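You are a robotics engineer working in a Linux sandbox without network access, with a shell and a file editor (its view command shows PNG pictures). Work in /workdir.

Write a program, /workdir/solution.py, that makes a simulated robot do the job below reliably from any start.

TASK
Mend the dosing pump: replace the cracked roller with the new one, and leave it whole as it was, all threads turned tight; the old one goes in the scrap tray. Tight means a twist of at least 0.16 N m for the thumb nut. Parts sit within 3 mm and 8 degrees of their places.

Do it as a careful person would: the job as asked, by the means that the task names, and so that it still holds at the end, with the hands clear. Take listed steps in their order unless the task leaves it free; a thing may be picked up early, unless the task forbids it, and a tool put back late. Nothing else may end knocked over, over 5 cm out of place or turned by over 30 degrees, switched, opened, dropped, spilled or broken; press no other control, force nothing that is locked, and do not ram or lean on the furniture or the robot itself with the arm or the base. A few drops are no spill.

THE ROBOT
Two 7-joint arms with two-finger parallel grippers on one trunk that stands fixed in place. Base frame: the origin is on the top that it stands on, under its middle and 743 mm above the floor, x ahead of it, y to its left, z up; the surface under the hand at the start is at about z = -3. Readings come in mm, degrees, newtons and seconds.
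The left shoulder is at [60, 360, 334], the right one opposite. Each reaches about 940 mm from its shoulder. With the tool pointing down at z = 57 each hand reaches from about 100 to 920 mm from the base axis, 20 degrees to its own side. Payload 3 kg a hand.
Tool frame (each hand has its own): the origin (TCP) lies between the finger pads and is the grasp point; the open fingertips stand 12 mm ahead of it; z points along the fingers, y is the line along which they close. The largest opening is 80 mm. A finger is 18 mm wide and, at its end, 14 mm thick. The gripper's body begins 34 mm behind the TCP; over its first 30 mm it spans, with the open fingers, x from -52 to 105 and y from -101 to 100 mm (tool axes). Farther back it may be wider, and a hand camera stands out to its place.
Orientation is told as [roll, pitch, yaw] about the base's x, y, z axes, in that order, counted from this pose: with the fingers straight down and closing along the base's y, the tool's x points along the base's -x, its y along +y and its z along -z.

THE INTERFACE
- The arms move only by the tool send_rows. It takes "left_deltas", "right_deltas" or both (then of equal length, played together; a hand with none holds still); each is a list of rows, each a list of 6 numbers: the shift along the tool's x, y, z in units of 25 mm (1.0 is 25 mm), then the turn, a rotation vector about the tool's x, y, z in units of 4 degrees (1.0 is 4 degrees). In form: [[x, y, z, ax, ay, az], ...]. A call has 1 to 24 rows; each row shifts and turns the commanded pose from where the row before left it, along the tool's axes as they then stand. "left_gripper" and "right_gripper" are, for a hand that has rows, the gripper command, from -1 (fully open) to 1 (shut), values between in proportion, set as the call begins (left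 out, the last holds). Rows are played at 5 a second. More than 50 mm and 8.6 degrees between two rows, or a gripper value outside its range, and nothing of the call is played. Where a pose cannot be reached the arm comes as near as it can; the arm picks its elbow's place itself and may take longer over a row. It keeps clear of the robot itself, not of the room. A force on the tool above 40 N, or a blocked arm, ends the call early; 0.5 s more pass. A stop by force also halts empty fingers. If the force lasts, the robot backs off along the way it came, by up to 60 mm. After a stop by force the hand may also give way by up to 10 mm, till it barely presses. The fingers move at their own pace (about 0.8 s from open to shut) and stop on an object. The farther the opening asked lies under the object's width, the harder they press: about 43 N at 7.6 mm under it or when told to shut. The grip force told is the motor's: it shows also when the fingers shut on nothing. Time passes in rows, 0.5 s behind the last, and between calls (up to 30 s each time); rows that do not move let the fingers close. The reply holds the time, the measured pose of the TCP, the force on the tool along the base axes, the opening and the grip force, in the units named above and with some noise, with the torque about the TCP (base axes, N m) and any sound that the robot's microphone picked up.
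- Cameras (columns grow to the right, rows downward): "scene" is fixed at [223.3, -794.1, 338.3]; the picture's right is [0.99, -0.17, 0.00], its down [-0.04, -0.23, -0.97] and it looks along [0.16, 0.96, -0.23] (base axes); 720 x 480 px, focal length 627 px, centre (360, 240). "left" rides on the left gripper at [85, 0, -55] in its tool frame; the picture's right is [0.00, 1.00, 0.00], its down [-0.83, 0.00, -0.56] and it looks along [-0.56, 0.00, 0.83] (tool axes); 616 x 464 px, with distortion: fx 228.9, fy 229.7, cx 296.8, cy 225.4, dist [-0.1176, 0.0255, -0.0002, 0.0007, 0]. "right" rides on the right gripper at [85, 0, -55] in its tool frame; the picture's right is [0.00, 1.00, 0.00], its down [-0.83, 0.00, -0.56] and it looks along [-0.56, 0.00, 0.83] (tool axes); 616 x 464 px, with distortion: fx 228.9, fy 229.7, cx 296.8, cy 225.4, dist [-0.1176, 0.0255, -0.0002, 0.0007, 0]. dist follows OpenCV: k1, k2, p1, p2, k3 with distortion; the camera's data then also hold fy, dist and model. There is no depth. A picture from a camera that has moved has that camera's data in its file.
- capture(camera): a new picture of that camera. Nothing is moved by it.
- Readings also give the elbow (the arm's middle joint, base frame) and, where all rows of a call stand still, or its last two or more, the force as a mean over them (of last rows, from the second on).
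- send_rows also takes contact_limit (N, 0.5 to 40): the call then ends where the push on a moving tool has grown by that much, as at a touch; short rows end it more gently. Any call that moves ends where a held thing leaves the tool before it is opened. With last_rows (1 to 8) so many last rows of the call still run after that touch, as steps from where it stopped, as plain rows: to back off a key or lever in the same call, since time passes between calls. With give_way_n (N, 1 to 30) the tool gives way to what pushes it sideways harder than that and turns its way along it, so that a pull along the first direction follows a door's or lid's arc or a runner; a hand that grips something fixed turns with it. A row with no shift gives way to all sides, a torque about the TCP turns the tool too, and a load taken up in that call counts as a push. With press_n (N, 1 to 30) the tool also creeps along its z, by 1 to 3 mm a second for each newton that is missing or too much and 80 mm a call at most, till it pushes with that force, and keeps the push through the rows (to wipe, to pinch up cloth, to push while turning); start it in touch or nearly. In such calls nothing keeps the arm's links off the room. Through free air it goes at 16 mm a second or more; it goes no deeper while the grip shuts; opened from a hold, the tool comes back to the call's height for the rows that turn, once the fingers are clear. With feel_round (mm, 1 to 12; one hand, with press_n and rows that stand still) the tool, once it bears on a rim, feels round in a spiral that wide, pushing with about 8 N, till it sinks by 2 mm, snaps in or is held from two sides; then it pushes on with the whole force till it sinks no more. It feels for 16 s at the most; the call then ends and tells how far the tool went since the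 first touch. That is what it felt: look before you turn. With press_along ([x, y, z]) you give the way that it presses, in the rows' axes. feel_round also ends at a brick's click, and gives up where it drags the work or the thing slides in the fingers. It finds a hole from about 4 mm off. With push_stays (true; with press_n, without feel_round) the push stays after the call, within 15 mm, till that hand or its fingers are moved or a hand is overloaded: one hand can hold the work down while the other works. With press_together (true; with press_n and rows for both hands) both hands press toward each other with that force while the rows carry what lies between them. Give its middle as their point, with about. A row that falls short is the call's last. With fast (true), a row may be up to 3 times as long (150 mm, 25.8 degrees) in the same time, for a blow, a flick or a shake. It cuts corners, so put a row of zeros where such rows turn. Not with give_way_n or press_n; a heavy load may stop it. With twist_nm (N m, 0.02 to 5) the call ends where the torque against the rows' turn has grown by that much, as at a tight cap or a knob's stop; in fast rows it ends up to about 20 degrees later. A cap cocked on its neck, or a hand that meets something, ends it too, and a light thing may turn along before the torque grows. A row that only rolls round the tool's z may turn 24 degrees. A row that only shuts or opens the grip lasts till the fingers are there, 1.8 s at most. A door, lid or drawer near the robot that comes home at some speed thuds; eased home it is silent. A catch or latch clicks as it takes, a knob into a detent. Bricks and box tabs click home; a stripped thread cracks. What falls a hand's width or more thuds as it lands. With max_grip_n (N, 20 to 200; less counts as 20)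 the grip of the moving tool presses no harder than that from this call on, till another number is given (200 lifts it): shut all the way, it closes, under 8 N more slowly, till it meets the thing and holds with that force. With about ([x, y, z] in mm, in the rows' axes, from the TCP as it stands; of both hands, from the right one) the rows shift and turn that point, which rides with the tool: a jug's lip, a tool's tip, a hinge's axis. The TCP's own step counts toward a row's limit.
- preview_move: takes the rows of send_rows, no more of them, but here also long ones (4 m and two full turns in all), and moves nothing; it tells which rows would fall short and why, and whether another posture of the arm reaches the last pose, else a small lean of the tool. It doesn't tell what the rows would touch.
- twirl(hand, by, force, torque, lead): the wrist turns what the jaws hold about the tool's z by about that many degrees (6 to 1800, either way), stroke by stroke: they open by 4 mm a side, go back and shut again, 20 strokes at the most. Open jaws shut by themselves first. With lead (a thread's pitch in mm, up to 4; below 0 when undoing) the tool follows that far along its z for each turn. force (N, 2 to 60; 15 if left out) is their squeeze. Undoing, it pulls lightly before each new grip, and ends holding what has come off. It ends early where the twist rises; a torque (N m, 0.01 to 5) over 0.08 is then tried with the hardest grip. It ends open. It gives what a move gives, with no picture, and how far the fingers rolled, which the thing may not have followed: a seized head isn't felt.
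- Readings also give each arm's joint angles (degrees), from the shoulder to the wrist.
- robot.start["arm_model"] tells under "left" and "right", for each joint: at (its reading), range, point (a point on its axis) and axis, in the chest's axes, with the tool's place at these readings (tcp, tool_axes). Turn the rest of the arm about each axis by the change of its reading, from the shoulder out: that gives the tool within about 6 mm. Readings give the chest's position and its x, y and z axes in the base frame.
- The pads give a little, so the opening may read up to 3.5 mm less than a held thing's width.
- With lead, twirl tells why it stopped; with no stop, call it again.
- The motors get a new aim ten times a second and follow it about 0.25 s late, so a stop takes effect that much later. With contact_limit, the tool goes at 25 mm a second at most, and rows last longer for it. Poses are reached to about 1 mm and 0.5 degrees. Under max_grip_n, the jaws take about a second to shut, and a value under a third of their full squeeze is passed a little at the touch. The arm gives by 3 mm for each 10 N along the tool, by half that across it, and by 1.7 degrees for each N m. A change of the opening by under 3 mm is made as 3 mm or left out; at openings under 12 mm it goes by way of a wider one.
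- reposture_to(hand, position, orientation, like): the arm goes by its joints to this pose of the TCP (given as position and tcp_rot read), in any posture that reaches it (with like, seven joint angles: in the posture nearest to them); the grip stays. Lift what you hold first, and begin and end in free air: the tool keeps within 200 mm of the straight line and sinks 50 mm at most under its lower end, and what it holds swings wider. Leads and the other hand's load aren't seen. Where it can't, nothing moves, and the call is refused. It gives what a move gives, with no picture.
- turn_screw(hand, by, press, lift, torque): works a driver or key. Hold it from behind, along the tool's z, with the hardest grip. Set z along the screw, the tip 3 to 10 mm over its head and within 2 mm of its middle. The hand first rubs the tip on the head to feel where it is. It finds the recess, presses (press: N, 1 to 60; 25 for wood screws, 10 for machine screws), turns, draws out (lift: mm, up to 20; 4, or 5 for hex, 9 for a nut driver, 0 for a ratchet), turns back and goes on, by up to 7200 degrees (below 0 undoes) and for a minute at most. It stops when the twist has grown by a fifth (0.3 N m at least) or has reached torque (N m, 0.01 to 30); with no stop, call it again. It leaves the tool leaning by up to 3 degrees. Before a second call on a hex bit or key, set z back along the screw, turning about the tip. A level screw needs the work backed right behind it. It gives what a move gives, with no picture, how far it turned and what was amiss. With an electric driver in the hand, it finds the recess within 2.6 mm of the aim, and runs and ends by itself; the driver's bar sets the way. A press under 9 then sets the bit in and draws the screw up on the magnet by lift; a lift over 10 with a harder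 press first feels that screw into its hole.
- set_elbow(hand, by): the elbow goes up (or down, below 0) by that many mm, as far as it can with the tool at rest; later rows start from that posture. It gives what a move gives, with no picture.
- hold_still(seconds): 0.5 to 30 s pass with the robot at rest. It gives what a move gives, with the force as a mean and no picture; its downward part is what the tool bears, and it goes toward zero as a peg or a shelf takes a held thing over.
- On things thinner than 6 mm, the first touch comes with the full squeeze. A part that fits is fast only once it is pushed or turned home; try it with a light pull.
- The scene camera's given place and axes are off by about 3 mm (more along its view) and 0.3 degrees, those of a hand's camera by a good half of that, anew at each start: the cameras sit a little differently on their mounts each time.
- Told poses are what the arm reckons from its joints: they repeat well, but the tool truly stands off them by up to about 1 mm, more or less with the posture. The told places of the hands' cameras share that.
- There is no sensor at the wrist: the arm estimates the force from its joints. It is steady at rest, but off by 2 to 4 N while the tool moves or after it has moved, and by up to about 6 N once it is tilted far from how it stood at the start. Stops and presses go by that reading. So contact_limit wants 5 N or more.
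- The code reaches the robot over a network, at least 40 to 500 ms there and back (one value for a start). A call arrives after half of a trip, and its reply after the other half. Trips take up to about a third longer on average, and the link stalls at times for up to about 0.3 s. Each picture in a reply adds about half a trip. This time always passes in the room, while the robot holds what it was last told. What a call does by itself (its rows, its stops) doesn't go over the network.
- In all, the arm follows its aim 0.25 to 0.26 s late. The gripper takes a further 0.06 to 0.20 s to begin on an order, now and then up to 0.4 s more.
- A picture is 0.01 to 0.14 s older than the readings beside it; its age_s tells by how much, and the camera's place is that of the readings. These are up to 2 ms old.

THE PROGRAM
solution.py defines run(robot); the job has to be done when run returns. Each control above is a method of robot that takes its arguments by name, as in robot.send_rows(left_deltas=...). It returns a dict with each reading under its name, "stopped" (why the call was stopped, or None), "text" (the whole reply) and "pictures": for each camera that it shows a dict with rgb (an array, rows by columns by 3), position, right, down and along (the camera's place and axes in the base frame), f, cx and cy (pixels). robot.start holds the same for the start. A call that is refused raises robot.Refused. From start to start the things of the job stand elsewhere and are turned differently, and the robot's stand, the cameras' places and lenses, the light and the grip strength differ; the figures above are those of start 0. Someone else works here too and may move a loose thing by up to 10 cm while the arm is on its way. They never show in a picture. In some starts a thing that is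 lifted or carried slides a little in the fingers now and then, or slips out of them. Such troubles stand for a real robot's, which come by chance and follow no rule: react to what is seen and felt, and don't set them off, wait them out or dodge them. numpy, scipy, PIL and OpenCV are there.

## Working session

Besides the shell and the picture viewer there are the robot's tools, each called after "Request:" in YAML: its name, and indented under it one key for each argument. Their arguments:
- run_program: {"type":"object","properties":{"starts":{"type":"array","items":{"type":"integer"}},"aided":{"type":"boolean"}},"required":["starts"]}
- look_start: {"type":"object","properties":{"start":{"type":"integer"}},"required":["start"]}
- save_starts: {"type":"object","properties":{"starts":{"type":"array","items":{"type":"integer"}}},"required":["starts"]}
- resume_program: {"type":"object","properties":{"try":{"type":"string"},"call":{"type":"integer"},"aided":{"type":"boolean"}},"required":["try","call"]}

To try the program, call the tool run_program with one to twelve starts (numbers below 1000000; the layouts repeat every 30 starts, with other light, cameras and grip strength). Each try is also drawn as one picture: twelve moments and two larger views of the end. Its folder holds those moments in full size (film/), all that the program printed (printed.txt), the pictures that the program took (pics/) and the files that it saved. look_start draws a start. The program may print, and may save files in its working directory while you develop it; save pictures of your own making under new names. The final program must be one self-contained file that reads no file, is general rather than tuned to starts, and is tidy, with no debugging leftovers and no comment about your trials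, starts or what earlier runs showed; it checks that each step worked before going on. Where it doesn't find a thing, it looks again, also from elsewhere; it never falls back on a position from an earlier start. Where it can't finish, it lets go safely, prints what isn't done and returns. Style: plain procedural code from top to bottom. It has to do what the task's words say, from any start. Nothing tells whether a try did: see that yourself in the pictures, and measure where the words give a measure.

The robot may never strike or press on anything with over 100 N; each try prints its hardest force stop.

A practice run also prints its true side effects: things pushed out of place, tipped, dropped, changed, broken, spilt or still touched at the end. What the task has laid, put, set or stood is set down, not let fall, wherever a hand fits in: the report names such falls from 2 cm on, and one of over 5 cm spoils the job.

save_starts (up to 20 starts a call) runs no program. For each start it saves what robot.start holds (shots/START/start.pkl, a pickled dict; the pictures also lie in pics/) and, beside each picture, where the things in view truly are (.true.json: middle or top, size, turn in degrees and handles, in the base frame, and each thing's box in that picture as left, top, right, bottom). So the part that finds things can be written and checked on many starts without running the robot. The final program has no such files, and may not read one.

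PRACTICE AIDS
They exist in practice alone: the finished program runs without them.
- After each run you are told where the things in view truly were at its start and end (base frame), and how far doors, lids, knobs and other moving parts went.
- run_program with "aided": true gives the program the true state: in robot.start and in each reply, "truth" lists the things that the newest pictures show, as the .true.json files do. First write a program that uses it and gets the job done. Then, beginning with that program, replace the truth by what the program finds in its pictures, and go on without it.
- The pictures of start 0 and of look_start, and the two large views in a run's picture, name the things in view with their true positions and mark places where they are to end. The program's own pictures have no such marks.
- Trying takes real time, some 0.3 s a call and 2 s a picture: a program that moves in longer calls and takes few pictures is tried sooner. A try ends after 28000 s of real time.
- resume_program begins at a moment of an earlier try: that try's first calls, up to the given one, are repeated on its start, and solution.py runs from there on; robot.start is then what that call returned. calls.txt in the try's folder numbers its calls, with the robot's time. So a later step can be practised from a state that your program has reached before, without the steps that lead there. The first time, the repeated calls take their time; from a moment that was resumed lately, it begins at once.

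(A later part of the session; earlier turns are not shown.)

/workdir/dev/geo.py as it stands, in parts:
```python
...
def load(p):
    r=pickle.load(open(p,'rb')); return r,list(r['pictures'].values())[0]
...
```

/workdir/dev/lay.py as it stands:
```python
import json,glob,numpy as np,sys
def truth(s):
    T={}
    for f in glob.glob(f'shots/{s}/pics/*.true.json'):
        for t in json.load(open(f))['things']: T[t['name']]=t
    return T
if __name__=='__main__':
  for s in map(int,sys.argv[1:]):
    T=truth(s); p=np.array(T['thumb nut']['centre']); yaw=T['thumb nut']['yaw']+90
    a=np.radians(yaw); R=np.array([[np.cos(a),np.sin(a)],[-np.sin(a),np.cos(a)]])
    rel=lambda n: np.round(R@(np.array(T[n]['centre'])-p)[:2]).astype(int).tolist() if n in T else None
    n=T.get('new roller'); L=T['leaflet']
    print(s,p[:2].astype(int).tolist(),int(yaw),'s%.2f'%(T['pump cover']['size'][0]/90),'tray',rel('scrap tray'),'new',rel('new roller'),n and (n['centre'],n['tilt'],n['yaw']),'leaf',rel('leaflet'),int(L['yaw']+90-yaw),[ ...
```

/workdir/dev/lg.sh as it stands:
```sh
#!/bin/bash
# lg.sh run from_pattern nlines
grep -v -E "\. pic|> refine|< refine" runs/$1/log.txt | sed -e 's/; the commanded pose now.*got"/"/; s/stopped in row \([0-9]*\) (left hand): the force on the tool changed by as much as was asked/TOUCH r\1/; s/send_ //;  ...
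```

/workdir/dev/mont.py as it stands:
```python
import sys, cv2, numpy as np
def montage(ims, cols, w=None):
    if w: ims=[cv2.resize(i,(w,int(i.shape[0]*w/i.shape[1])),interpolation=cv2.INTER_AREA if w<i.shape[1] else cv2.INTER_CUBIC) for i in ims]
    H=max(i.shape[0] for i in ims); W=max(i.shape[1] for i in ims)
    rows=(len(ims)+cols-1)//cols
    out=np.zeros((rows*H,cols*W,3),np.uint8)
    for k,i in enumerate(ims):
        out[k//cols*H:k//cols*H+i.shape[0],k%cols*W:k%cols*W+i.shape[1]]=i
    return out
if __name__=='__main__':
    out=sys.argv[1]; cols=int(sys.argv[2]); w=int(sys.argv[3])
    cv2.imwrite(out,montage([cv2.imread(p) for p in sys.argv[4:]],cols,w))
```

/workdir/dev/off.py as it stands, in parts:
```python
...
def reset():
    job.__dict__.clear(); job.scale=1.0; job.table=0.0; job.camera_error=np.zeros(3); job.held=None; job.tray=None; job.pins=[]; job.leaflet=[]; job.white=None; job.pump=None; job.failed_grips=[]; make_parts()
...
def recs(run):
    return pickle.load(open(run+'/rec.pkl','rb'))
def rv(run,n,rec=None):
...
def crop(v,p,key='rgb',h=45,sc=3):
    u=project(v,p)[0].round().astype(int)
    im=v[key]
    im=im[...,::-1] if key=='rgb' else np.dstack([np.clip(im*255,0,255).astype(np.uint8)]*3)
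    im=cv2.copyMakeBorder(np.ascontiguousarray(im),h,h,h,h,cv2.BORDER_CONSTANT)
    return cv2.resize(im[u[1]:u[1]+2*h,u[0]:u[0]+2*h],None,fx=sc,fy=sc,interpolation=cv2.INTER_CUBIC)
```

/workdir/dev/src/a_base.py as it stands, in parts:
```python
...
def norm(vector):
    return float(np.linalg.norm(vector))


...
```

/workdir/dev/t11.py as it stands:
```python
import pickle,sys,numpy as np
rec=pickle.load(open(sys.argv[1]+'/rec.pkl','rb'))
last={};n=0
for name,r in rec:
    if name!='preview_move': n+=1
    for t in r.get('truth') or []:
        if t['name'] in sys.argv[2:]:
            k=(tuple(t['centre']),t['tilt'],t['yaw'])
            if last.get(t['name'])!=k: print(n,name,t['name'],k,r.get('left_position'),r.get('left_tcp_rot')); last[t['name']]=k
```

```bash
cd /workdir/dev; ./lg.sh 018_start13 "< bring_over_seat" 22 4 260; echo; ./lg.sh 018_start13 "> fit_new_roller" 40 1 200; grep "feel_round" runs/018_start13/log.txt | head -1
```

```text
< bring_over_seat None EST new roller [340.8, 135.2, 86.4] err [1.8, 0.2, -2.6] truetilt 2
> push_home new roller 15
. 223 482s 17 {'cl': 8} [341.8, 134.6, 66.8] [-0.2, -0.7, -2.4] F [-0.0, 0.0, 4.0] w 17.8 ["TOUCH r17"] HOLD new roller err [1.4, -0.6, -3.4] tilt 1
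. 224 484s 8 {'press_n': 15} [341.8, 134.6, 66.7] [0.0, -0.5, -2.4] F [-3.0, 2.0, 14.0] w 17.8  HOLD new roller err [1.4, -0.7, -2.5] tilt 2
< push_home None EST new roller [341.4, 134.6, 55.6] err [1.4, 0.6, -2.4] truetilt 2
. 225 486s 1 {'g': 0.20558976109215021} [341.7, 134.7, 67.0] [0.0, -0.5, -2.4] F [-2.0, 1.0, 3.0] w 31.7  
> check_seated new roller
. 226 486s 2  [342.0, 135.1, 114.7] [0.0, -0.7, -2.4] F [0.0, 1.0, 1.0] w 31.7  
. 227 488s 3  [427.2, 182.2, 115.0] [-0.2, 10.4, -13.2] F [-1.0, 1.0, 0.0] w 31.7  
. 229 489s 4  [397.7, 54.9, 115.0] [0.1, 10.1, -13.0] F [-1.0, 0.0, 0.0] w 31.7  
. 231 490s 2  [412.2, 119.3, 115.0] [-0.2, 10.1, -13.1] F [0.0, 0.0, 0.0] w 31.7  
< check_seated None EST new roller [340.5, 135.1, 56.5] err [0.5, 0.1, -0.5] truetilt 0
> refit_plate
> bring_over_seat rotor plate 97.00
> locate rotor plate
> pin_down rotor plate [255.5, 22.1, 2.1]
. 233 492s 3  [344.6, 73.2, 114.7] [0.2, 5.0, -10.0] F [-0.0, -1.0, 2.0] w 31.7  
. 234 493s 1  [345.4, 73.1, 97.3] [-0.2, 5.0, -9.7] F [-2.0, 0.0, 1.0] w 31.7  
. 236 494s 4  [323.1, -55.5, 97.3] [0.0, 5.0, -9.6] F [-0.0, 1.0, 1.0] w 31.7  
. 237 495s 1  [323.4, -55.4, 67.7] [-0.3, 5.0, -9.6] F [-0.0, 1.0, 1.0] w 31.7  
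. 239 496s 2  [334.7, 9.3, 68.0] [-0.5, 4.9, -9.7] F [-0.0, -0.0, 2.0] w 31.7  
> exact_pose rotor plate [view,view,view] [255.5, 22.1, 2.1] -5.37 14

> fit_new_roller
> bring_over_seat new roller 81.00
> locate new roller
> pin_down new roller [214.7, 103.1, 5.6]
. 138 346s 9  [301.8, 115.0, 124.6] [0.0, 20.0, -39.2] F [0.0, -0.0, 1.0] w 31.9  
. 139 346s 1  [302.0, 114.7, 103.4] [0.0, 20.1, -39.1] F [-0.0, 1.0, 0.0] w 31.9  
. 141 348s 4  [219.8, 14.3, 103.6] [0.1, 20.0, -39.1] F [-0.0, 0.0, 2.0] w 31.9  
. 142 349s 2  [220.5, 13.7, 55.9] [0.0, 20.1, -39.1] F [-1.0, 1.0, 1.0] w 31.9  
. 144 350s 1  [219.9, 13.9, 79.6] [0.0, 20.0, -39.1] F [-0.0, 1.0, 1.0] w 31.9  
. 145 351s 2  [261.7, 64.4, 79.9] [-0.2, 20.0, -39.2] F [0.0, 1.0, 1.0] w 31.9  
> exact_pose new roller [view,view,view] [214.7, 103.1, 5.6] -5.37 14
< exact_pose [[217.4, 103.6, 6.1],R(t2.8 y-0.0),[0.82,0.84,0.92]] 
< pin_down True EST new roller [217.4, 103.6, 5.3] err [1.4, 0.6, -1.7] truetilt 0
> pick_up new roller
. 147 352s 1 {'g': 0.20558976109215021} [261.4, 64.3, 79.8] [0.0, 20.0, -39.1] F [0.0, 1.0, 0.0] w 31.9  
> choose_grip new roller
< choose_grip [[0.0, -0.0, 1.0],[[217.4, 103.6, 16.3],0.00,0]] 
. 148 355s 6  [216.7, 103.6, 79.9] [0.2, 0.0, 0.3] F [1.0, 0.0, 2.0] w 31.9  
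. 149 356s 1  [216.6, 102.8, 47.2] [0.2, 0.2, 0.1] F [-1.0, 1.0, 4.0] w 31.9  
. 150 356s 1  [216.5, 103.0, 39.4] [0.2, 0.2, 0.1] F [0.0, -0.0, 1.0] w 31.9  
. 151 357s 1  [217.3, 103.2, 38.3] [-0.3, 0.0, 0.1] F [0.0, -2.0, 2.0] w 31.9  
. 152 358s 1  [217.7, 104.2, 37.9] [0.3, -0.1, 0.2] F [-0.0, -0.0, 1.0] w 31.9  
. 153 359s 1  [217.6, 104.1, 38.1] [0.2, -0.1, 0.1] F [-1.0, -1.0, 1.0] w 31.9  
> still_there new roller
< still_there True 
. 155 361s 8 {'cl': 7} [217.1, 103.4, 15.7] [0.2, -0.1, 0.2] F [-1.0, -1.0, 2.0] w 31.9  
. 156 362s 1  [217.0, 103.4, 15.8] [0.2, -0.1, 0.1] F [-1.0, -1.0, 2.0] w 31.9  
. 157 362s 1  [217.9, 103.9, 16.6] [-0.4, 0.2, -0.4] F [0.0, 0.0, 2.0] w 31.9  
. 158 363s 1  [216.9, 103.4, 16.5] [0.2, -0.1, 0.2] F [-0.0, -0.0, 2.0] w 31.9  
. 159 364s 1  [217.0, 103.4, 16.5] [0.2, -0.1, 0.1] F [-0.0, -0.0, 2.0] w 31.9  
. 160 365s 1 {'g': 1.0} [217.8, 103.9, 16.4] [-0.2, -0.3, 0.1] F [-1.0, -0.0, 2.0] w 18.0  
> seen_in_hand view
< seen_in_hand [[-4.3, -0.3, 12.8],R(t178.5 y-179.9),0.63] 
. 162 367s 6  [217.8, 103.6, 28.0] [-0.2, -0.3, 0.1] F [-0.0, -0.0, 3.0] w 18.0  HOLD new roller err [1.4, 0.4, -1.2] tilt 0
. 163 368s 4  [218.1, 103.5, 47.8] [0.0, 0.3, 0.2] F [-1.0, 0.0, 2.0] w 18.0  HOLD new roller err [1.6, -0.5, -1.3] tilt 1
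< pick_up True 
. 164 370s 4  [217.5, 104.0, 124.3] [-0.1, 0.1, 0.1] F [-1.0, -0.0, 1.0] w 18.0  HOLD new roller err [1.0, 0.0, -1.8] tilt 0
. 165 372s 7  [341.4, 135.1, 124.4] [0.1, 0.0, -2.6] F [1.0, -0.0, 2.0] w 18.0  HOLD new roller err [0.9, -0.2, -1.7] tilt 0
. 166 373s 1  [341.4, 135.3, 106.2] [0.1, -0.1, -2.6] F [-0.0, -1.0, 2.0] w 18.0  HOLD new roller err [0.9, -0.4, -1.9] tilt 0
> hold_has_changed
    . 174 386s send_ 8 {'press_n': 12, 'feel_round': 4} [341.8, 134.9, 71.4] [-0.3, -0.4, -3.2] F [-0.0, 0.0, 10.0] w 18.0 ['the left tool went since the first touch: [0.1, 0.4, -0.3]', 'stopped in row 8 (left hand): it sank and bears again, or is held from two sides; the commanded pose is now the measured one'] HOLD new roller err [1.4, 0.0, -1.8] tilt 3
```

```bash
cd /workdir/dev; ./lg.sh 018_start0 "< bring_over_seat" 22 1 260; grep -n "limit at" runs/018_start0/log.txt | cut -c1-330 | head -5
```

```text
< bring_over_seat None EST new roller [343.8, 100.6, 92.4] err [0.8, -0.4, -0.6] truetilt 1
> push_home new roller 15
. 307 673s 18 {'cl': 8} [344.6, 101.3, 77.8] [-0.1, -0.3, -4.3] F [-0.0, -1.0, 3.0] w 18.3 ["TOUCH r16"] HOLD new roller err [0.7, 0.7, -0.9] tilt 1
. 308 674s 5 {'cl': 10} [344.7, 101.3, 77.7] [-0.1, -0.3, -4.3] F [0.0, -2.0, 1.0] w 18.3 ["TOUCH r2"] HOLD new roller err [0.8, 0.7, -1.0] tilt 2
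. 309 679s 8 {'press_n': 12, 'feel_round': 4} [345.3, 101.4, 77.1] [-0.3, -0.2, -4.4] F [1.0, -1.0, 8.0] w 18.3 ['the left tool went since the first touch: [0.4, 0.3, -0.5]', 'stops so far: 1, the hardest at 69 N', 'stopped in row 8 (left hand): the force on t
. 310 681s 5 {'cl': 8} [345.3, 101.4, 77.2] [-0.3, -0.2, -4.4] F [-1.0, -1.0, 1.0] w 18.3 ['stops so far: 1, the hardest at 69 N', "TOUCH r3"] HOLD new roller err [1.4, 0.6, -0.5] tilt 2
. 311 682s 5 {'cl': 10} [345.2, 101.2, 77.3] [0.2, -0.3, -4.4] F [-1.0, 0.0, 1.0] w 18.3 ['stops so far: 1, the hardest at 69 N', "TOUCH r3"] HOLD new roller err [1.3, 0.7, -0.4] tilt 2
. 312 689s 8 {'press_n': 12, 'feel_round': 4} [345.4, 101.5, 77.3] [-0.4, -0.1, -4.7] F [-0.0, -2.0, 9.0] w 18.3 ['the left tool went since the first touch: [0.1, 0.3, 0.1]', 'stops so far: 1, the hardest at 69 N', 'stopped in row 8 (left hand): it sank and be
. 313 690s 5 {'cl': 8} [345.4, 101.5, 77.3] [-0.4, 0.0, -4.7] F [-1.0, -1.0, 1.0] w 18.3 ['stops so far: 1, the hardest at 69 N', "TOUCH r3"] HOLD new roller err [1.4, 0.5, -0.4] tilt 2
. 314 692s 5 {'cl': 10} [345.3, 101.2, 77.5] [0.0, -0.1, -4.7] F [-1.0, 0.0, 1.0] w 18.3 ['stops so far: 1, the hardest at 69 N', "TOUCH r3"] HOLD new roller err [1.4, 0.7, -1.2] tilt 2
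. 315 695s 8 {'press_n': 12, 'feel_round': 4} [345.4, 101.5, 77.2] [-0.2, -0.2, -4.8] F [-1.0, -0.0, 8.0] w 18.3 ['the left tool went since the first touch: [0.1, 0.2, -0.1]', 'stops so far: 2, the hardest at 69 N', 'stopped in row 8 (left hand): the force on 
. 316 697s 8 {'press_n': 15} [345.4, 101.4, 77.3] [-0.2, -0.2, -4.8] F [-4.0, 3.0, 15.0] w 18.3 ['stops so far: 2, the hardest at 69 N'] HOLD new roller err [1.5, 0.5, -0.4] tilt 2
!! TROUBLE the new roller doesn't go onto its seat
!! TROUBLE the new roller doesn't go onto its seat
> draw_back
. 317 699s 5  [345.1, 101.7, 99.2] [-0.2, -0.2, -4.8] F [0.0, -1.0, 0.0] w 18.3 ['stops so far: 2, the hardest at 69 N'] HOLD new roller err [1.1, 0.2, -0.5] tilt 2
> fit_new_roller
> bring_over_seat new roller 81.00
. 318 700s 2  [345.3, 101.7, 127.7] [0.2, -0.3, -4.8] F [-1.0, 2.0, 2.0] w 18.3 ['stops so far: 2, the hardest at 69 N'] HOLD new roller err [1.4, 0.2, -1.0] tilt 2
. 319 702s 1  [344.4, 101.8, 127.4] [0.1, -0.2, -3.9] F [-0.0, 1.0, 1.0] w 18.3 ['stops so far: 2, the hardest at 69 N'] HOLD new roller err [1.5, 1.1, -1.3] tilt 2
. 320 703s 1  [344.3, 101.8, 110.2] [0.1, -0.3, -3.9] F [-1.0, 2.0, 0.0] w 18.3 ['stops so far: 2, the hardest at 69 N'] HOLD new roller err [1.4, 1.1, -0.5] tilt 2
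> hold_has_changed
548:    . 309 679s send_ 8 {'press_n': 12, 'feel_round': 4} [345.3, 101.4, 77.1] [-0.3, -0.2, -4.4] F [1.0, -1.0, 8.0] w 18.3 ['the left tool went since the first touch: [0.4, 0.3, -0.5]', 'stops so far: 1, the hardest at 69 N', 'stopped in row 8 (left hand): the force on the tool passed its limit at 69 N (the readings are from 
554:    . 315 695s send_ 8 {'press_n': 12, 'feel_round': 4} [345.4, 101.5, 77.2] [-0.2, -0.2, -4.8] F [-1.0, -0.0, 8.0] w 18.3 ['the left tool went since the first touch: [0.1, 0.2, -0.1]', 'stops so far: 2, the hardest at 69 N', 'stopped in row 8 (left hand): the force on the tool passed its limit at 40 N (the readings are from
580:    . 328 722s send_ 8 {'press_n': 12, 'feel_round': 4} [345.5, 102.0, 77.4] [-1.2, 0.5, -5.1] F [-0.0, -1.0, 7.0] w 18.3 ['the left tool went since the first touch: [0.3, 0.7, -0.3]', 'stops so far: 3, the hardest at 69 N', 'stopped in row 8 (left hand): the force on the tool passed its limit at 43 N (the readings are from 
583:    . 331 733s send_ 8 {'press_n': 12, 'feel_round': 4} [345.5, 101.6, 76.9] [0.4, 0.2, -5.0] F [-0.0, 0.0, 7.0] w 18.3 ['the left tool went since the first touch: [0.0, 0.0, -0.5]', 'stops so far: 4, the hardest at 69 N', 'stopped in row 8 (left hand): the force on the tool passed its limit at 57 N (the readings are from af
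586:    . 334 738s send_ 8 {'press_n': 12, 'feel_round': 4} [345.5, 101.6, 77.5] [0.1, 0.2, -5.0] F [-4.0, 3.0, 9.0] w 18.3 ['the left tool went since the first touch: [0.1, 0.1, -0.2]', 'stops so far: 5, the hardest at 69 N', 'stopped in row 5 (left hand): the force on the tool passed its limit at 45 N (the readings are from af
```

```bash
cd /workdir/dev; grep -n -E "pic|^ *> (fit_new|find_cr|check_seated|refit|screw|push_home|scrap_)" runs/018_start13/log.txt | sed -n 15,70p | tr -s ' ' | tr '\n' ';'
```

```text
99: . pic 13 call 65;105: . pic 14 call 68;123: . pic 15 call 79;125: . pic 16 call 81;127: . pic 17 call 83;134: > pick_up rotor plate;147: . pic 18 call 94;150: < pick_up True ;159:> find_cracked_roller;162: . pic 19 call 105;164: . pic 20 call 107;166: . pic 21 call 109;169:> scrap_cracked_roller;170: > pick_up cracked roller;180: . pic 22 call 117;183: < pick_up True ;187: . pic 23 call 122;200: . pic 24 call 130;202: . pic 25 call 132;204: . pic 26 call 134;215: . pic 27 call 137;218:> fit_new_roller;224: . pic 28 call 140;227: . pic 29 call 143;230: . pic 30 call 146;238: > pick_up new roller;249: . pic 31 call 154;259: . pic 32 call 161;266: < pick_up True ;271: . pic 33 call 167;282: > push_home new roller 15;297:> fit_new_roller;303: . pic 34 call 186;312: > push_home new roller 15;327:> fit_new_roller;333: . pic 35 call 203;344: > push_home new roller 15;355:> fit_new_roller;361: . pic 36 call 218;372: > push_home new roller 15;377: > check_seated new roller;380: . pic 37 call 228;382: . pic 38 call 230;384: . pic 39 call 232;388:> refit_plate;394: . pic 40 call 235;397: . pic 41 call 238;399: . pic 42 call 240;407: > pick_up rotor plate;418: . pic 43 call 248;428: . pic 44 call 255;435: < pick_up True ;440: . pic 45 call 261;450: > push_home rotor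 plate 15;456: > check_seated rotor plate;459: . pic 46 call 271;
```

```bash
cd /workdir/dev; cat > t13.py <<'E'
exec(open('off.py').read())
ims=[]
run='runs/018_start13'; rec=recs(run)
for n in (19,21,22,33,37,39):
    reset(); v=rv(run,n,rec); p=np.array([350,134,60 if n!=33 else 75])
    ims.append(crop(v,p,h=70,sc=3))
cv2.imwrite('m.png',montage(ims,3))
E
python t13.py
```

```text
(no output)
```

View /workdir/dev/m.png

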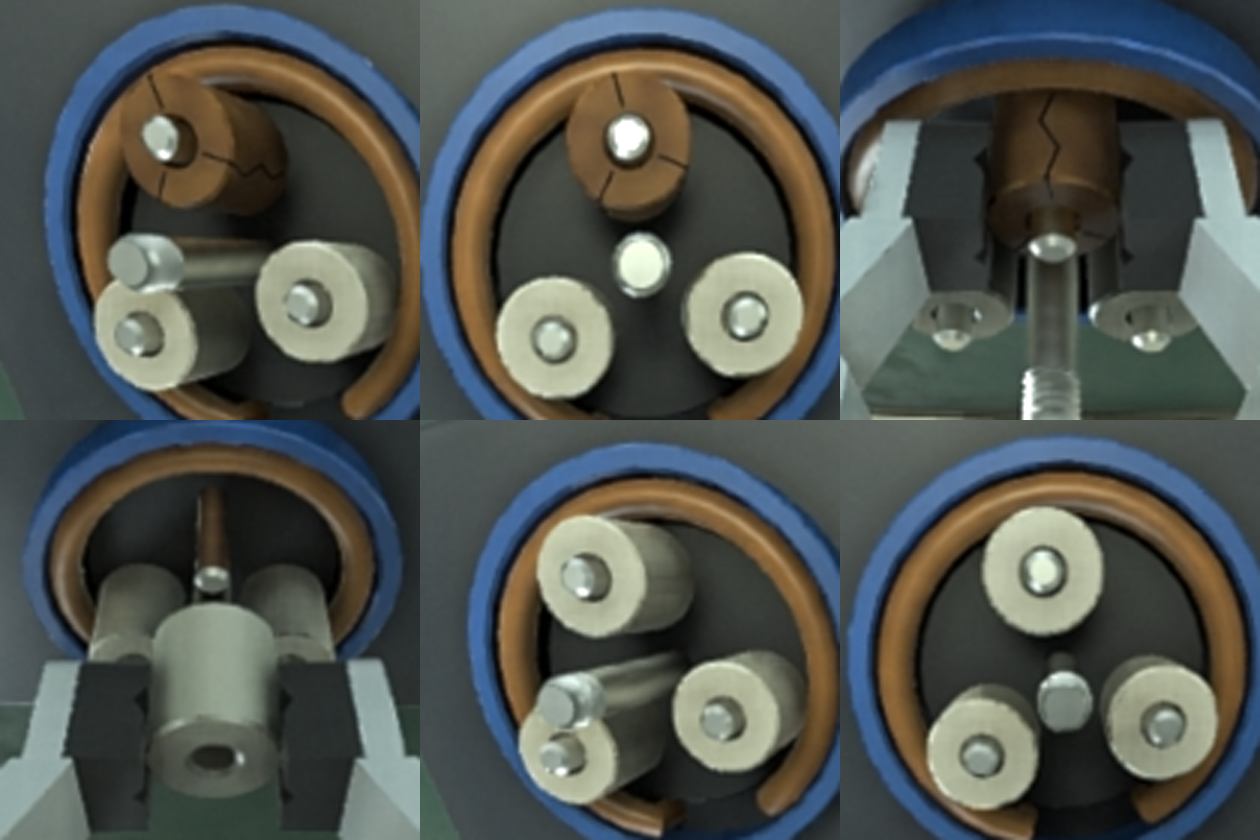

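```bash
cd /workdir/dev; grep -n -E "TROUBLE|seen_in_hand \[|hold_has_changed [TF]|EST" runs/018_start2/log.txt | sed 's/  */ /g' | uniq -f1 | cut -c1-150 | sed -n 8,90p
```

```text
165: < note_seat None EST cracked roller [291.4, 26.7, 55.4] err [0.4, -0.3, 0.4] truetilt 0
212: < pin_down True EST cracked roller [284.6, -253.6, 9.2] err [-0.4, 0.4, 0.2] truetilt 0
238: < pin_down True EST new roller [392.3, 69.7, 4.5] err [0.3, -0.3, 0.5] truetilt 90
283: < pin_down True EST new roller [198.8, -91.2, 4.7] err [-0.2, -0.2, 0.7] truetilt 90
309: < seen_in_hand [[-1.2, 0.3, 8.1],R(t137.5 y-0.1),0.59] 
335: < pin_down True EST new roller [190.3, -135.5, 5.1] err [-0.7, -0.5, 0.1] truetilt 0
359: < seen_in_hand [[-1.5, -0.6, 11.1],R(t176.8 y0.3),0.51] 
371: < seen_in_hand [[1.5, -0.6, 7.7],R(t170.5 y0.3),0.33] 
372: < hold_has_changed True 
397: < pin_down True EST new roller [371.0, -92.5, 5.1] err [-0.0, -0.5, 0.1] truetilt 0
418: < seen_in_hand [[-1.7, -0.4, 11.5],R(t179.7 y0.4),0.52] 
430: < seen_in_hand [[-0.2, -0.2, 10.6],R(t173.6 y0.4),0.33] 
431: < hold_has_changed True 
455: < pin_down True EST new roller [368.3, -90.7, 5.1] err [0.3, -0.7, 0.1] truetilt 0
478: < seen_in_hand [[-0.5, 0.1, 11.3],R(t178.7 y-0.2),0.54] 
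490: < seen_in_hand [[-0.4, 0.1, 11.0],R(t176.8 y-0.2),0.21] 
491: < hold_has_changed False 
494: < bring_over_seat None EST new roller [291.8, 26.7, 84.6] err [-0.2, -0.3, -0.4] truetilt 0
499: < push_home None EST new roller [291.5, 26.4, 55.2] err [0.5, -0.6, 0.2] truetilt 0
511: < check_seated None EST new roller [291.4, 26.7, 55.4] err [0.4, -0.3, 0.4] truetilt 0
531: < pin_down True EST rotor plate [318.2, 154.4, 1.8] err [0.9, -1.2, -0.2] truetilt 0
557: < seen_in_hand [[0.5, 0.0, 9.4],R(t178.5 y59.5),0.83] 
569: < seen_in_hand [[-1.2, -0.2, 10.5],R(t179.7 y59.6),0.68] 
570: < hold_has_changed True 
578: < seen_in_hand [[-1.0, -0.0, 11.0],R(t179.8 y59.7),0.67] 
579: < hold_has_changed False 
581: < bring_over_seat None EST rotor plate [308.6, 25.2, 96.9] err [1.7, -2.5, -1.1] truetilt 1
586: < push_home None EST rotor plate [309.3, 23.3, 71.6] err [1.4, -2.2, -1.4] truetilt 0
598: < check_seated None EST rotor plate [308.9, 25.0, 73.0] err [0.9, -0.6, -0.0] truetilt 0
616: < pin_down True EST thumb nut [279.3, -112.0, 1.8] err [0.3, -0.0, -0.2] truetilt 0
624: !! TROUBLE the arm falls short of its aim
646: < pin_down True EST thumb nut [279.1, -112.0, 1.8] err [0.1, -0.0, -0.2] truetilt 0
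672: < seen_in_hand [[2.4, -0.5, 5.4],R(t179.2 y-138.4),0.94] 
678: !! TROUBLE the thumb nut has slipped out of the fingers
699: < pin_down False EST thumb nut [299.3, -45.5, 106.9] err [9.3, 30.5, 104.9] truetilt 0
723: < pin_down True EST thumb nut [290.3, -76.5, 1.8] err [0.3, -0.5, -0.2] truetilt 0
770: < pin_down True EST thumb nut [294.8, -118.4, 1.8] err [0.8, -0.4, -0.2] truetilt 0
790: < seen_in_hand [[4.4, -0.4, 2.8],R(t179.7 y101.0),0.92] 
802: < seen_in_hand [[0.9, -0.4, 4.6],R(t179.1 y101.0),0.89] 
803: < hold_has_changed True 
827: < pin_down True EST thumb nut [310.9, -120.3, 1.8] err [0.9, -0.3, -0.2] truetilt 0
847: < seen_in_hand [[4.1, -0.1, 2.5],R(t179.7 y100.2),0.93] 
859: < seen_in_hand [[1.2, -0.1, 4.7],R(t179.6 y100.2),0.89] 
860: < hold_has_changed True 
884: < pin_down True EST thumb nut [295.5, -116.1, 1.8] err [0.5, -0.1, -0.2] truetilt 0
905: < seen_in_hand [[3.4, -0.0, 3.2],R(t179.2 y100.8),0.92] 
916: < seen_in_hand [[-0.0, -0.2, 5.3],R(t179.9 y100.8),0.89] 
917: < hold_has_changed True 
941: < pin_down True EST thumb nut [310.8, -121.0, 1.8] err [-0.2, -0.0, -0.2] truetilt 0
966: < seen_in_hand [[4.5, -0.1, 2.9],R(t179.3 y100.9),0.92] 
978: < seen_in_hand [[0.9, -0.2, 5.4],R(t179.5 y100.9),0.88] 
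979: < hold_has_changed True 
1003: < pin_down True EST thumb nut [295.6, -115.7, 1.8] err [-0.4, 0.3, -0.2] truetilt 0
1026: < seen_in_hand [[4.0, 0.1, 2.7],R(t179.1 y100.6),0.93] 
1038: < seen_in_hand [[1.0, 0.0, 4.6],R(t179.6 y100.6),0.89] 
1039: < hold_has_changed True 
1063: < pin_down True EST thumb nut [310.9, -121.9, 1.8] err [-0.1, -0.9, -0.2] truetilt 0
1083: < seen_in_hand [[4.3, -0.1, 2.7],R(t179.9 y100.5),0.90] 
1094: < seen_in_hand [[-0.2, -0.4, 5.1],R(t179.5 y100.5),0.89] 
1095: < hold_has_changed True 
1119: < pin_down True EST thumb nut [297.3, -114.8, 1.8] err [0.3, -0.8, -0.2] truetilt 0
1143: < seen_in_hand [[3.1, -0.3, 4.1],R(t178.6 y100.7),0.90] 
1155: < seen_in_hand [[0.2, -0.0, 5.4],R(t179.8 y100.7),0.87] 
1156: < hold_has_changed True 
1165: !! TROUBLE the thumb nut can't be held squarely
1186: < pin_down True EST thumb nut [310.8, -122.0, 1.8] err [-0.2, 0.0, -0.2] truetilt 0
1211: < seen_in_hand [[3.8, -0.2, 3.4],R(t179.4 y100.5),0.91] 
1223: < seen_in_hand [[0.7, -0.2, 5.0],R(t180.0 y100.5),0.89] 
1224: < hold_has_changed True 
1248: < pin_down True EST thumb nut [310.6, -121.7, 1.8] err [0.6, -0.7, -0.2] truetilt 0
1270: < seen_in_hand [[3.5, -0.1, 4.6],R(t178.8 y100.5),0.89] 
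1282: < seen_in_hand [[0.1, -0.1, 10.4],R(t179.9 y100.5),0.93] 
1283: < hold_has_changed True 
1307: < pin_down True EST thumb nut [296.5, -114.8, 1.8] err [0.5, 0.2, -0.2] truetilt 0
1327: < seen_in_hand [[2.9, -0.3, 3.3],R(t178.8 y100.0),0.91] 
1333: !! TROUBLE the thumb nut has slipped out of the fingers
1356: < pin_down False EST thumb nut [306.9, -51.3, 111.5] err [10.9, 148.7, 109.5] truetilt 0
1380: < pin_down True EST thumb nut [296.2, -201.2, 1.8] err [0.2, -1.2, -0.2] truetilt 0
1398: !! TROUBLE the fingers have met something on the way to the thumb nut
1421: < pin_down True EST thumb nut [296.3, -201.1, 1.8] err [0.3, -1.1, -0.2] truetilt 0
1438: !! TROUBLE the fingers have met something on the way to the thumb nut
```

```bash
cd /workdir/dev; cat > slides.py <<'E'
import re,sys,numpy as np
for d in sys.argv[1:]:
    last=None;prev=''
    for l in open(d+'/log.txt'):
        m=re.search(r'HOLD (.*) err (\[.*\]) tilt (\d+)',l)
        if re.search(r'> pick_up|> twirl|twirl 0|< hold_has_changed True',l): last=None
        if m:
            e=np.array(eval(m[2]))
            if last is not None and np.linalg.norm(e-last)>2.5:
                f=lambda s:re.sub(r'\s+',' ',re.sub(r"\[['\"].*['\"]\]",'STOP',s))[:170]
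                print(d[5:],'|',f(prev),'\n      ->',f(l))
            last=e;prev=l
E
python slides.py runs/018*; sed -n 1383,1400p runs/018_start2/log.txt | cut -c1-250; sed -n 617,625p runs/018_start2/log.txt | cut -c1-250
```

```text
018_start0 |  . 36 63s send_ 2 [362.5, 100.2, 182.0] [0.1, -0.2, 0.0] F [-0.0, -2.0, -2.0] w 28.0 HOLD cover err [0.4, 0.8, 0.9] tilt 0  
      ->  . 37 66s send_ 8 [422.7, 247.8, 182.3] [0.1, -0.2, -29.8] F [-2.0, -1.0, -1.0] w 27.8 HOLD cover err [0.6, -0.2, 3.2] tilt 2 
018_start2 |  . 379 658s send_ 4 [278.3, -112.5, 112.9] [-0.2, -0.4, 60.2] F [-1.0, -1.0, -1.0] w 26.6 HOLD thumb nut err [-0.4, 0.5, -0.1] tilt 1  
      ->  . 380 659s send_ 9 [299.3, -45.5, 113.9] [-0.1, -0.5, 30.7] F [-0.0, 0.0, -1.0] w 0.0 STOP HOLD thumb nut err [23.5, -21.8, 101.7] tilt 0 
018_start2 |  . 685 1094s send_ 4 [310.4, -121.0, 120.0] [0.0, -0.2, -119.8] F [-1.0, -1.0, -1.0] w 26.4 HOLD thumb nut err [0.1, 0.5, -0.3] tilt 0  
      ->  . 686 1098s send_ 17 [309.2, 25.4, 119.3] [-0.1, -0.1, 0.1] F [0.0, -2.0, -1.0] w 26.4 HOLD thumb nut err [-0.1, 0.6, 4.0] tilt 0 
018_start2 |  . 713 1138s send_ 4 [296.4, -114.3, 117.5] [0.1, 0.2, -120.2] F [-1.0, -1.0, -2.0] w 26.6 HOLD thumb nut err [0.1, -0.5, 0.4] tilt 1  
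      ->  . 714 1140s send_ 17 [306.8, -51.2, 117.6] [0.1, -0.3, -66.0] F [0.0, -1.0, 0.0] w 0.0 STOP HOLD thumb nut err [-130.8, -70.6, 110.1] tilt 2 
      > choose_grip thumb nut
      < choose_grip [[0.0, 0.0, 1.0],[[296.2, -201.2, 8.6],-195.00,0]] 
      . 740 1170s send_ 24  [302.4, -200.9, 79.7] [-0.1, 0.3, 179.7] F [0.0, -1.0, -1.0] w 40.1  
      . 741 1171s send_ 2  [295.8, -200.6, 79.6] [-0.2, -0.2, 164.7] F [-0.0, -1.0, -0.0] w 40.1  
      . 742 1172s send_ 2  [295.7, -200.4, 38.5] [-0.2, -0.2, 165.0] F [-0.0, -1.0, -0.0] w 40.1  
      . 743 1173s send_ 1  [295.9, -200.9, 33.0] [-0.1, -0.1, 165.0] F [-0.0, 1.0, 5.0] w 39.8  
      . 744 1174s send_ 1  [296.1, -201.5, 32.6] [0.4, 0.0, 164.9] F [-2.0, 3.0, 11.0] w 39.8  
      . 745 1175s send_ 1  [296.4, -201.9, 32.5] [0.6, 0.1, 164.8] F [-2.0, 3.0, 14.0] w 39.6  
      . 746 1176s send_ 1  [296.4, -202.1, 32.7] [-0.1, 0.1, 165.1] F [-2.0, 2.0, 18.0] w 39.6  
      > still_there thumb nut
        . pic 156 call 747
        > refine thumb nut [view] [295.5, -201.0, 1.8] R(t0.0 y14.0) [[1.0, 0.0, 0.0], [0.0, 1.0, 0.0]]
        < refine [[295.5, -201.2, 1.8],R(t0.0 y14.0),[0.65]] 
      < still_there True 
      . 748 1177s send_ 8 {'contact_limit': 7} [296.2, -201.7, 33.0] [-0.2, 0.3, 165.2] F [-0.0, 1.0, 3.0] w 39.8 ["stopped in row 3 (left hand): the force on the tool changed by as much as was asked; the commanded pose now lies on the row's line, as
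      !! TROUBLE the fingers have met something on the way to the thumb nut
    !! TROUBLE the fingers have met something on the way to the thumb nut
  !! TROUBLE the fingers have met something on the way to the thumb nut
    > pick_up thumb nut
      . 350 624s send_ 1 {'left_gripper': -0.012208404436859777} [363.3, -110.6, 69.2] [0.4, 0.1, 0.0] F [-1.0, 0.0, -0.0] w 40.6  
      > choose_grip thumb nut
      < choose_grip [[0.0, 0.0, 1.0],[[279.3, -112.0, 8.6],60.00,0]] 
      . 351 627s send_ 8  [278.3, -110.5, 69.5] [0.5, -0.2, 60.3] F [-1.0, -1.0, -1.0] w 40.6  
      . 352 628s send_ 2  [278.7, -110.6, 31.0] [0.5, -0.2, 60.0] F [0.0, -1.0, -1.0] w 40.6  
      . 353 629s send_ 1  [278.8, -110.5, 23.1] [0.5, -0.2, 60.0] F [1.0, -1.0, -1.0] w 40.6  
      !! TROUBLE the arm falls short of its aim
    !! TROUBLE the arm falls short of its aim
```

```bash
cd /workdir/dev; grep -n -E "TROUBLE|seen_in_hand \[|hold_has_changed [TF]|EST|exact_pose \[|sightings \[" runs/018_start5/log.txt | sed 's/  */ /g' | uniq -f1 | cut -c1-150 | sed -n 8,70p; grep -B9 -m1 "falls short" runs/018_start5/log.txt | cut -c1-200;  grep -B9  "falls short" runs/018_start5/log.txt | tail -22 | cut -c1-200
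```

```text
140: < note_seat None EST rotor plate [319.3, 11.6, 74.5] err [0.3, 0.0, -0.5] truetilt 0
175: < note_seat None EST cracked roller [301.8, 13.5, 56.8] err [-0.2, -0.5, -0.2] truetilt 0
220: < exact_pose [[291.9, -265.8, 11.4],R(t4.3 y5.4),[0.52,0.48,0.24]] 
221: < pin_down False EST cracked roller [292.0, -266.1, 10.3] err [0.0, -0.1, -0.7] truetilt 0
230: < sightings [[326.3, -232.2, 8.7]] 
246: < exact_pose [[335.7, -225.9, 12.5],R(t2.8 y5.4),[0.31,0.23,0.23]] 
258: < sightings [[291.3, -271.1, 12.0]] 
272: < exact_pose [[291.9, -266.2, 11.5],R(t3.0 y5.4),[0.51,0.54,0.24]] 
287: < sightings [] 
288: !! TROUBLE the cracked roller is nowhere to be seen
304: < sightings [[290.7, -270.7, 12.6]] 
318: < exact_pose [[291.9, -266.1, 11.3],R(t1.9 y5.4),[0.45,0.55,0.26]] 
333: < sightings [[289.9, -128.2, 4.8],[296.4, 13.2, 52.6]] 
347: < exact_pose [[289.9, -128.2, 6.3],R(t0.0 y5.4),[0.00,0.00,0.00]] 
362: < exact_pose [[296.4, 13.2, 53.5],R(t0.0 y5.4),[0.00,0.00,0.00]] 
364: !! TROUBLE the cracked roller is nowhere to be seen
380: < sightings [] 
392: < sightings [[291.7, -128.6, 5.0],[296.5, 12.2, 52.6]] 
406: < exact_pose [[291.7, -128.6, 6.3],R(t0.0 y5.4),[0.00,0.00,0.00]] 
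421: < exact_pose [[296.5, 12.2, 53.5],R(t0.0 y5.4),[0.00,0.00,0.00]] 
423: !! TROUBLE the cracked roller is nowhere to be seen
439: < sightings [[291.1, -270.1, 13.3]] 
453: < exact_pose [[292.0, -266.0, 11.7],R(t3.3 y5.4),[0.56,0.54,0.30]] 
454: < pin_down True EST cracked roller [292.0, -266.0, 11.7] err [0.0, 0.0, 0.7] truetilt 0
479: < exact_pose [[328.3, 138.4, 6.7],R(t1.1 y-0.0),[0.83,0.86,0.93]] 
480: < pin_down True EST new roller [328.3, 138.4, 6.3] err [-0.7, 0.4, -0.7] truetilt 0
504: < seen_in_hand [[-5.9, 0.3, 14.6],R(t177.5 y-120.3),0.57] 
516: < seen_in_hand [[-0.7, 0.1, 9.7],R(t177.4 y-120.3),0.28] 
517: < hold_has_changed True 
541: < exact_pose [[368.2, 129.7, 6.7],R(t1.3 y-149.7),[0.88,0.84,0.93]] 
542: < pin_down True EST new roller [368.2, 129.7, 6.3] err [0.2, -0.3, -0.7] truetilt 0
563: < seen_in_hand [[-3.3, -0.0, 12.4],R(t175.6 y-119.9),0.42] 
575: < seen_in_hand [[-1.3, -0.2, 11.1],R(t174.7 y-119.9),0.34] 
576: < hold_has_changed True 
585: < seen_in_hand [[-1.7, -0.0, 10.9],R(t175.1 y-119.9),0.37] 
586: < hold_has_changed False 
588: < bring_over_seat None EST new roller [302.0, 13.2, 86.2] err [-2.0, 0.2, 0.2] truetilt 1
600: !! TROUBLE the new roller doesn't go onto its seat
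614: < seen_in_hand [[-4.7, -0.2, 14.6],R(t179.8 y-120.0),0.46] 
615: < hold_has_changed True 
638: < exact_pose [[365.7, 124.8, 6.7],R(t1.1 y-150.0),[0.88,0.82,0.92]] 
639: < pin_down True EST new roller [365.7, 124.8, 6.3] err [-0.3, -0.2, -0.7] truetilt 0
662: < seen_in_hand [[-4.3, -0.2, 12.2],R(t176.7 y-120.4),0.38] 
674: < seen_in_hand [[-2.9, 0.2, 11.6],R(t176.0 y-120.3),0.37] 
675: < hold_has_changed False 
680: < bring_over_seat None EST new roller [302.4, 13.5, 86.2] err [0.4, 0.5, -0.8] truetilt 0
687: < push_home None EST new roller [302.3, 13.9, 56.5] err [0.3, -0.1, -0.5] truetilt 0
699: < check_seated None EST new roller [301.8, 13.5, 56.8] err [-0.2, -0.5, -0.2] truetilt 0
716: < exact_pose [[204.4, -150.9, 4.4],R(t1.5 y53.7),[0.74,0.76,0.77]] 
717: < pin_down True EST rotor plate [204.4, -150.9, 3.0] err [0.4, -0.5, -1.0] truetilt 0
725: !! TROUBLE the arm falls short of its aim
746: < exact_pose [[204.5, -150.8, 4.5],R(t1.9 y53.4),[0.76,0.75,0.76]] 
747: < pin_down True EST rotor plate [204.5, -150.8, 3.0] err [0.5, -0.4, -1.0] truetilt 0
755: !! TROUBLE the arm falls short of its aim
776: < exact_pose [[204.6, -150.6, 4.8],R(t2.0 y53.2),[0.73,0.75,0.73]] 
777: < pin_down True EST rotor plate [204.6, -150.6, 3.0] err [0.6, -0.2, -1.0] truetilt 0
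785: !! TROUBLE the arm falls short of its aim
806: < exact_pose [[204.4, -150.7, 4.6],R(t1.6 y53.3),[0.76,0.76,0.75]] 
807: < pin_down True EST rotor plate [204.4, -150.7, 3.0] err [0.4, -0.3, -1.0] truetilt 0
815: !! TROUBLE the arm falls short of its aim
836: < exact_pose [[204.4, -150.8, 4.1],R(t1.6 y53.6),[0.76,0.77,0.76]] 
837: < pin_down True EST rotor plate [204.4, -150.8, 3.0] err [0.5, -0.4, -1.0] truetilt 0
845: !! TROUBLE the arm falls short of its aim
        < exact_pose [[204.4, -150.9, 4.4],R(t1.5 y53.7),[0.74,0.76,0.77]] 
      < pin_down True EST rotor plate [204.4, -150.9, 3.0] err [0.4, -0.5, -1.0] truetilt 0
    > pick_up rotor plate
      . 419 782s send_ 1 {'left_gripper': 0.16140209044368592} [291.3, -37.4, 74.0] [0.0, 0.1, -0.2] F [-1.0, 0.0, -1.0] w 31.7  
      > choose_grip rotor plate
      < choose_grip [[0.0, 0.0, 1.0],[[204.4, -150.9, 13.9],-66.27,0]] 
      . 420 785s send_ 9  [205.9, -37.4, 74.7] [0.2, 0.0, -66.5] F [-0.0, 1.0, -0.0] w 31.7  
      . 421 786s send_ 1  [206.0, -36.5, 39.3] [0.1, 0.0, -66.3] F [1.0, 0.0, 2.0] w 31.7  
      . 422 787s send_ 1  [205.0, -36.8, 32.1] [0.2, 0.0, -66.3] F [0.0, -1.0, 0.0] w 31.7  
      !! TROUBLE the arm falls short of its aim
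      . 467 847s send_ 1 {'left_gripper': 0.16140209044368592} [290.7, -37.1, 78.4] [0.2, 0.0, -0.2] F [-1.0, 1.0, -1.0] w 31.7  
      > choose_grip rotor plate
      < choose_grip [[0.0, 0.0, 1.0],[[204.4, -150.8, 13.9],-66.44,0]] 
      . 468 850s send_ 9  [205.9, -37.3, 78.3] [0.3, -0.3, -66.9] F [0.0, 0.0, 0.0] w 31.7  
      . 469 851s send_ 1  [206.2, -36.8, 43.2] [0.2, -0.1, -66.5] F [1.0, -0.0, 2.0] w 31.7  
      . 470 852s send_ 1  [206.1, -36.9, 35.9] [0.2, 0.0, -66.5] F [0.0, 1.0, 1.0] w 31.7  
      !! TROUBLE the arm falls short of its aim
    !! TROUBLE the arm falls short of its aim
  !! TROUBLE the arm falls short of its aim
--
        < exact_pose [[204.4, -151.0, 3.9],R(t1.4 y53.4),[0.77,0.77,0.76]] 
      < pin_down True EST rotor plate [204.4, -151.0, 3.0] err [0.5, -0.6, -1.0] truetilt 0
    > pick_up rotor plate
      . 479 863s send_ 1 {'left_gripper': 0.16140209044368592} [290.0, -36.4, 77.6] [-0.1, 0.1, -0.1] F [1.0, -1.0, -0.0] w 31.7  
      > choose_grip rotor plate
      < choose_grip [[0.0, 0.0, 1.0],[[204.4, -151.0, 13.9],-66.59,0]] 
      . 480 866s send_ 9  [205.4, -37.3, 77.8] [0.0, -0.1, -66.9] F [1.0, 0.0, -0.0] w 31.7  
      . 481 867s send_ 1  [204.9, -36.7, 43.3] [-0.1, 0.0, -66.6] F [1.0, 0.0, 0.0] w 31.7  
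      . 482 868s send_ 1  [205.3, -36.9, 35.9] [0.0, 0.0, -66.6] F [0.0, -0.0, 1.0] w 31.7  
      !! TROUBLE the arm falls short of its aim
    !! TROUBLE the arm falls short of its aim
  !! TROUBLE the arm falls short of its aim
```

```bash
cd /workdir/dev; python t11.py runs/018_start2 "scrap tray" | head; python t11.py runs/018_start0 "new roller" | head -8; python t11.py runs/018_start5 "rotor plate" | tail -8;  sed -n 701,714p runs/018_start5/log.txt | cut -c1-330; python - <<'E'
import pickle
rec=pickle.load(open('/workdir/dev/runs/018_start5/rec.pkl','rb'))
n=0
for name,r in rec:
    if name!='preview_move': n+=1
    if n in (413,414,415,416,417) and name!='capture': print(n,name,r.get('stopped'),[l for l in r['text'].split('\n') if not l.startswith(('right','chest'))])
E
```

```text
7 send_rows scrap tray ((282.0, -253.0, 8.0), 0, -98.0) [400.1, -99.7, 345.0] [0.1, 19.9, 0.1]
714 send_rows scrap tray ((279.0, -274.0, 8.0), 0, -100.0) [306.8, -51.2, 117.6] [0.1, -0.3, -66.0]
744 send_rows scrap tray ((279.0, -275.0, 8.0), 0, -100.0) [296.1, -201.5, 32.6] [0.4, 0.0, 164.9]
745 send_rows scrap tray ((280.0, -276.0, 8.0), 0, -100.0) [296.4, -201.9, 32.5] [0.6, 0.1, 164.8]
746 send_rows scrap tray ((280.0, -276.0, 7.0), 0, -100.0) [296.4, -202.1, 32.7] [-0.1, 0.1, 165.1]
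748 send_rows scrap tray ((280.0, -275.0, 8.0), 0, -100.0) [296.2, -201.7, 33.0] [-0.2, 0.3, 165.2]
749 send_rows scrap tray ((279.0, -274.0, 8.0), 0, -100.0) [295.9, -200.2, 57.5] [-0.8, -0.1, 165.2]
761 send_rows scrap tray ((279.0, -275.0, 8.0), 0, -100.0) [295.9, -200.0, 33.2] [0.4, 0.3, -15.0]
762 send_rows scrap tray ((280.0, -276.0, 8.0), 0, -100.0) [296.5, -201.0, 32.6] [-0.2, -0.4, -15.1]
764 send_rows scrap tray ((280.0, -277.0, 8.0), 0, -100.0) [296.9, -202.2, 32.4] [-0.2, 0.2, -14.8]
1 send_rows new roller ((164.0, 62.0, 8.0), 0, -17.0) [477.9, 306.4, 381.9] [0.0, -0.1, -0.1]
158 send_rows new roller ((164.0, 62.0, 20.0), 0, -17.0) [164.9, 61.6, 29.9] [-0.5, -0.1, 0.1]
159 send_rows new roller ((163.0, 62.0, 40.0), 0, -17.0) [164.4, 61.3, 50.1] [-0.5, -0.1, 0.1]
160 send_rows new roller ((163.0, 63.0, 119.0), 0, -17.0) [164.2, 62.3, 129.7] [-0.2, -0.1, 0.1]
161 send_rows new roller ((344.0, 104.0, 119.0), 0, -21.0) [345.3, 103.2, 129.6] [-0.5, -0.1, -3.9]
162 send_rows new roller ((343.0, 103.0, 101.0), 0, -21.0) [344.1, 102.3, 111.6] [-0.5, -0.2, -3.9]
163 capture new roller ((343.0, 103.0, 102.0), 0, -21.0) None None
164 send_rows new roller ((343.0, 103.0, 120.0), 0, -21.0) [344.2, 102.6, 129.9] [-0.5, -0.1, -3.9]
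1 send_rows rotor plate ((315.0, 12.0, 75.0), 0, -96.0) [502.8, 197.4, 355.6] [0.0, 0.0, 0.0]
102 send_rows rotor plate ((315.0, 12.0, 87.0), 0, -96.0) [319.4, 11.8, 97.2] [0.0, -0.1, -66.2]
103 send_rows rotor plate ((315.0, 13.0, 107.0), 0, -96.0) [319.3, 11.9, 116.9] [0.0, -0.1, -66.2]
104 send_rows rotor plate ((315.0, 13.0, 113.0), 0, -96.0) [319.6, 12.3, 123.2] [0.1, -0.1, -66.2]
105 send_rows rotor plate ((200.0, -150.0, 113.0), 0, -96.0) [204.8, -150.8, 122.7] [0.1, -0.1, -66.1]
106 send_rows rotor plate ((200.0, -150.0, 17.0), 0, -96.0) [204.5, -150.3, 27.6] [0.1, -0.1, -66.2]
107 send_rows rotor plate ((201.0, -151.0, 4.0), 0, -96.0) [205.0, -151.2, 14.2] [0.1, -0.1, -66.2]
108 send_rows rotor plate ((200.0, -150.0, 4.0), 0, -96.0) [204.6, -150.4, 14.2] [0.1, -0.1, -66.2]
  > bring_over_seat rotor plate 97.00
    > locate rotor plate
      > pin_down rotor plate [205.0, -151.2, 3.3]
        . 412 775s send_ 5  [290.6, -86.3, 127.3] [0.1, 0.0, -0.2] F [2.0, -0.0, -1.0] w 31.7  
        . 413 776s send_ 2  [289.6, -86.3, 74.0] [0.0, 0.2, -0.2] F [-1.0, -0.0, 1.0] w 31.7  
        . pic 109 call 414
        . 415 778s send_ 4  [291.9, -101.9, 73.8] [0.0, 0.2, -0.2] F [1.0, 2.0, 1.0] w 31.7 ['left hand out of reach, approached as far as the arm can: row 1 (row 1: joint 1, 2 at its end (1 is at the shoulder); short by 16.0 mm and 0.0 degrees)'] 
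        . pic 110 call 416
        . 417 779s send_ 2  [291.1, -37.4, 74.1] [-0.1, 0.0, -0.2] F [-1.0, -0.0, -2.0] w 31.7  
        . pic 111 call 418
        > exact_pose rotor plate [view,view,view] [205.0, -151.2, 3.3] -4.17 14
          > refine rotor plate [view,view,view] [204.5, -150.6, 4.7] R(t0.0 y53.8) R(t0.0 y0.0) R(t0.0 y-53.8)
          < refine [[204.4, -150.9, 4.4],R(t1.5 y53.7),[0.74,0.76,0.77]] 
          > refine rotor plate [view,view,view] [202.5, -141.7, 3.7] R(t0.0 y83.8) R(t0.0 y0.0) R(t0.0 y-83.8)
413 send_rows None ['clock: 776.2', 'left_position: [289.6, -86.3, 74.0]', 'left_tcp_rot: [0.0, 0.2, -0.2]', 'left_contact_force: [-0.8, -0.3, 0.6]', 'left_ft_torque: [-0.01, -0.08, 0.02]', 'left_width: 31.7', 'left_gripper_force: 0.0', 'left_joint angles: [163.7, -78.3, -101.0, 129.4, -87.5, 74.1, 111.4]', 'left_elbow: [383.0, 370.3, 383.0]', "left joints allow a turn about the tool's z of: [320.0, 0.0]"]
415 send_rows None ['clock: 777.8', 'left_position: [291.9, -101.9, 73.8]', 'left_tcp_rot: [0.0, 0.2, -0.2]', 'left_contact_force: [0.7, 1.8, 0.9]', 'left_ft_torque: [-0.25, 0.16, -0.01]', 'left_width: 31.7', 'left_gripper_force: 0.1', 'left_joint angles: [163.7, -98.7, -94.0, 126.7, -99.1, 91.9, 110.4]', 'left_elbow: [381.9, 369.1, 281.1]', 'left hand out of reach, approached as far as the arm can: row 1 (row 1: joint 1, 2 at its end (1 is at the shoulder); short by 16.0 mm and 0.0 degrees)', "left joints allow a turn about the tool's z of: [320.0, 0.0]"]
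417 send_rows None ['clock: 779.4', 'left_position: [291.1, -37.4, 74.1]', 'left_tcp_rot: [-0.1, 0.0, -0.2]', 'left_contact_force: [-0.8, -0.3, -1.6]', 'left_ft_torque: [-0.03, -0.12, 0.1]', 'left_width: 31.7', 'left_gripper_force: 0.0', 'left_joint angles: [153.4, -85.9, -98.5, 137.4, -93.5, 81.1, 110.5]', 'left_elbow: [379.0, 429.0, 345.2]', "left joints allow a turn about the tool's z of: [310.0, 0.0]"]
```

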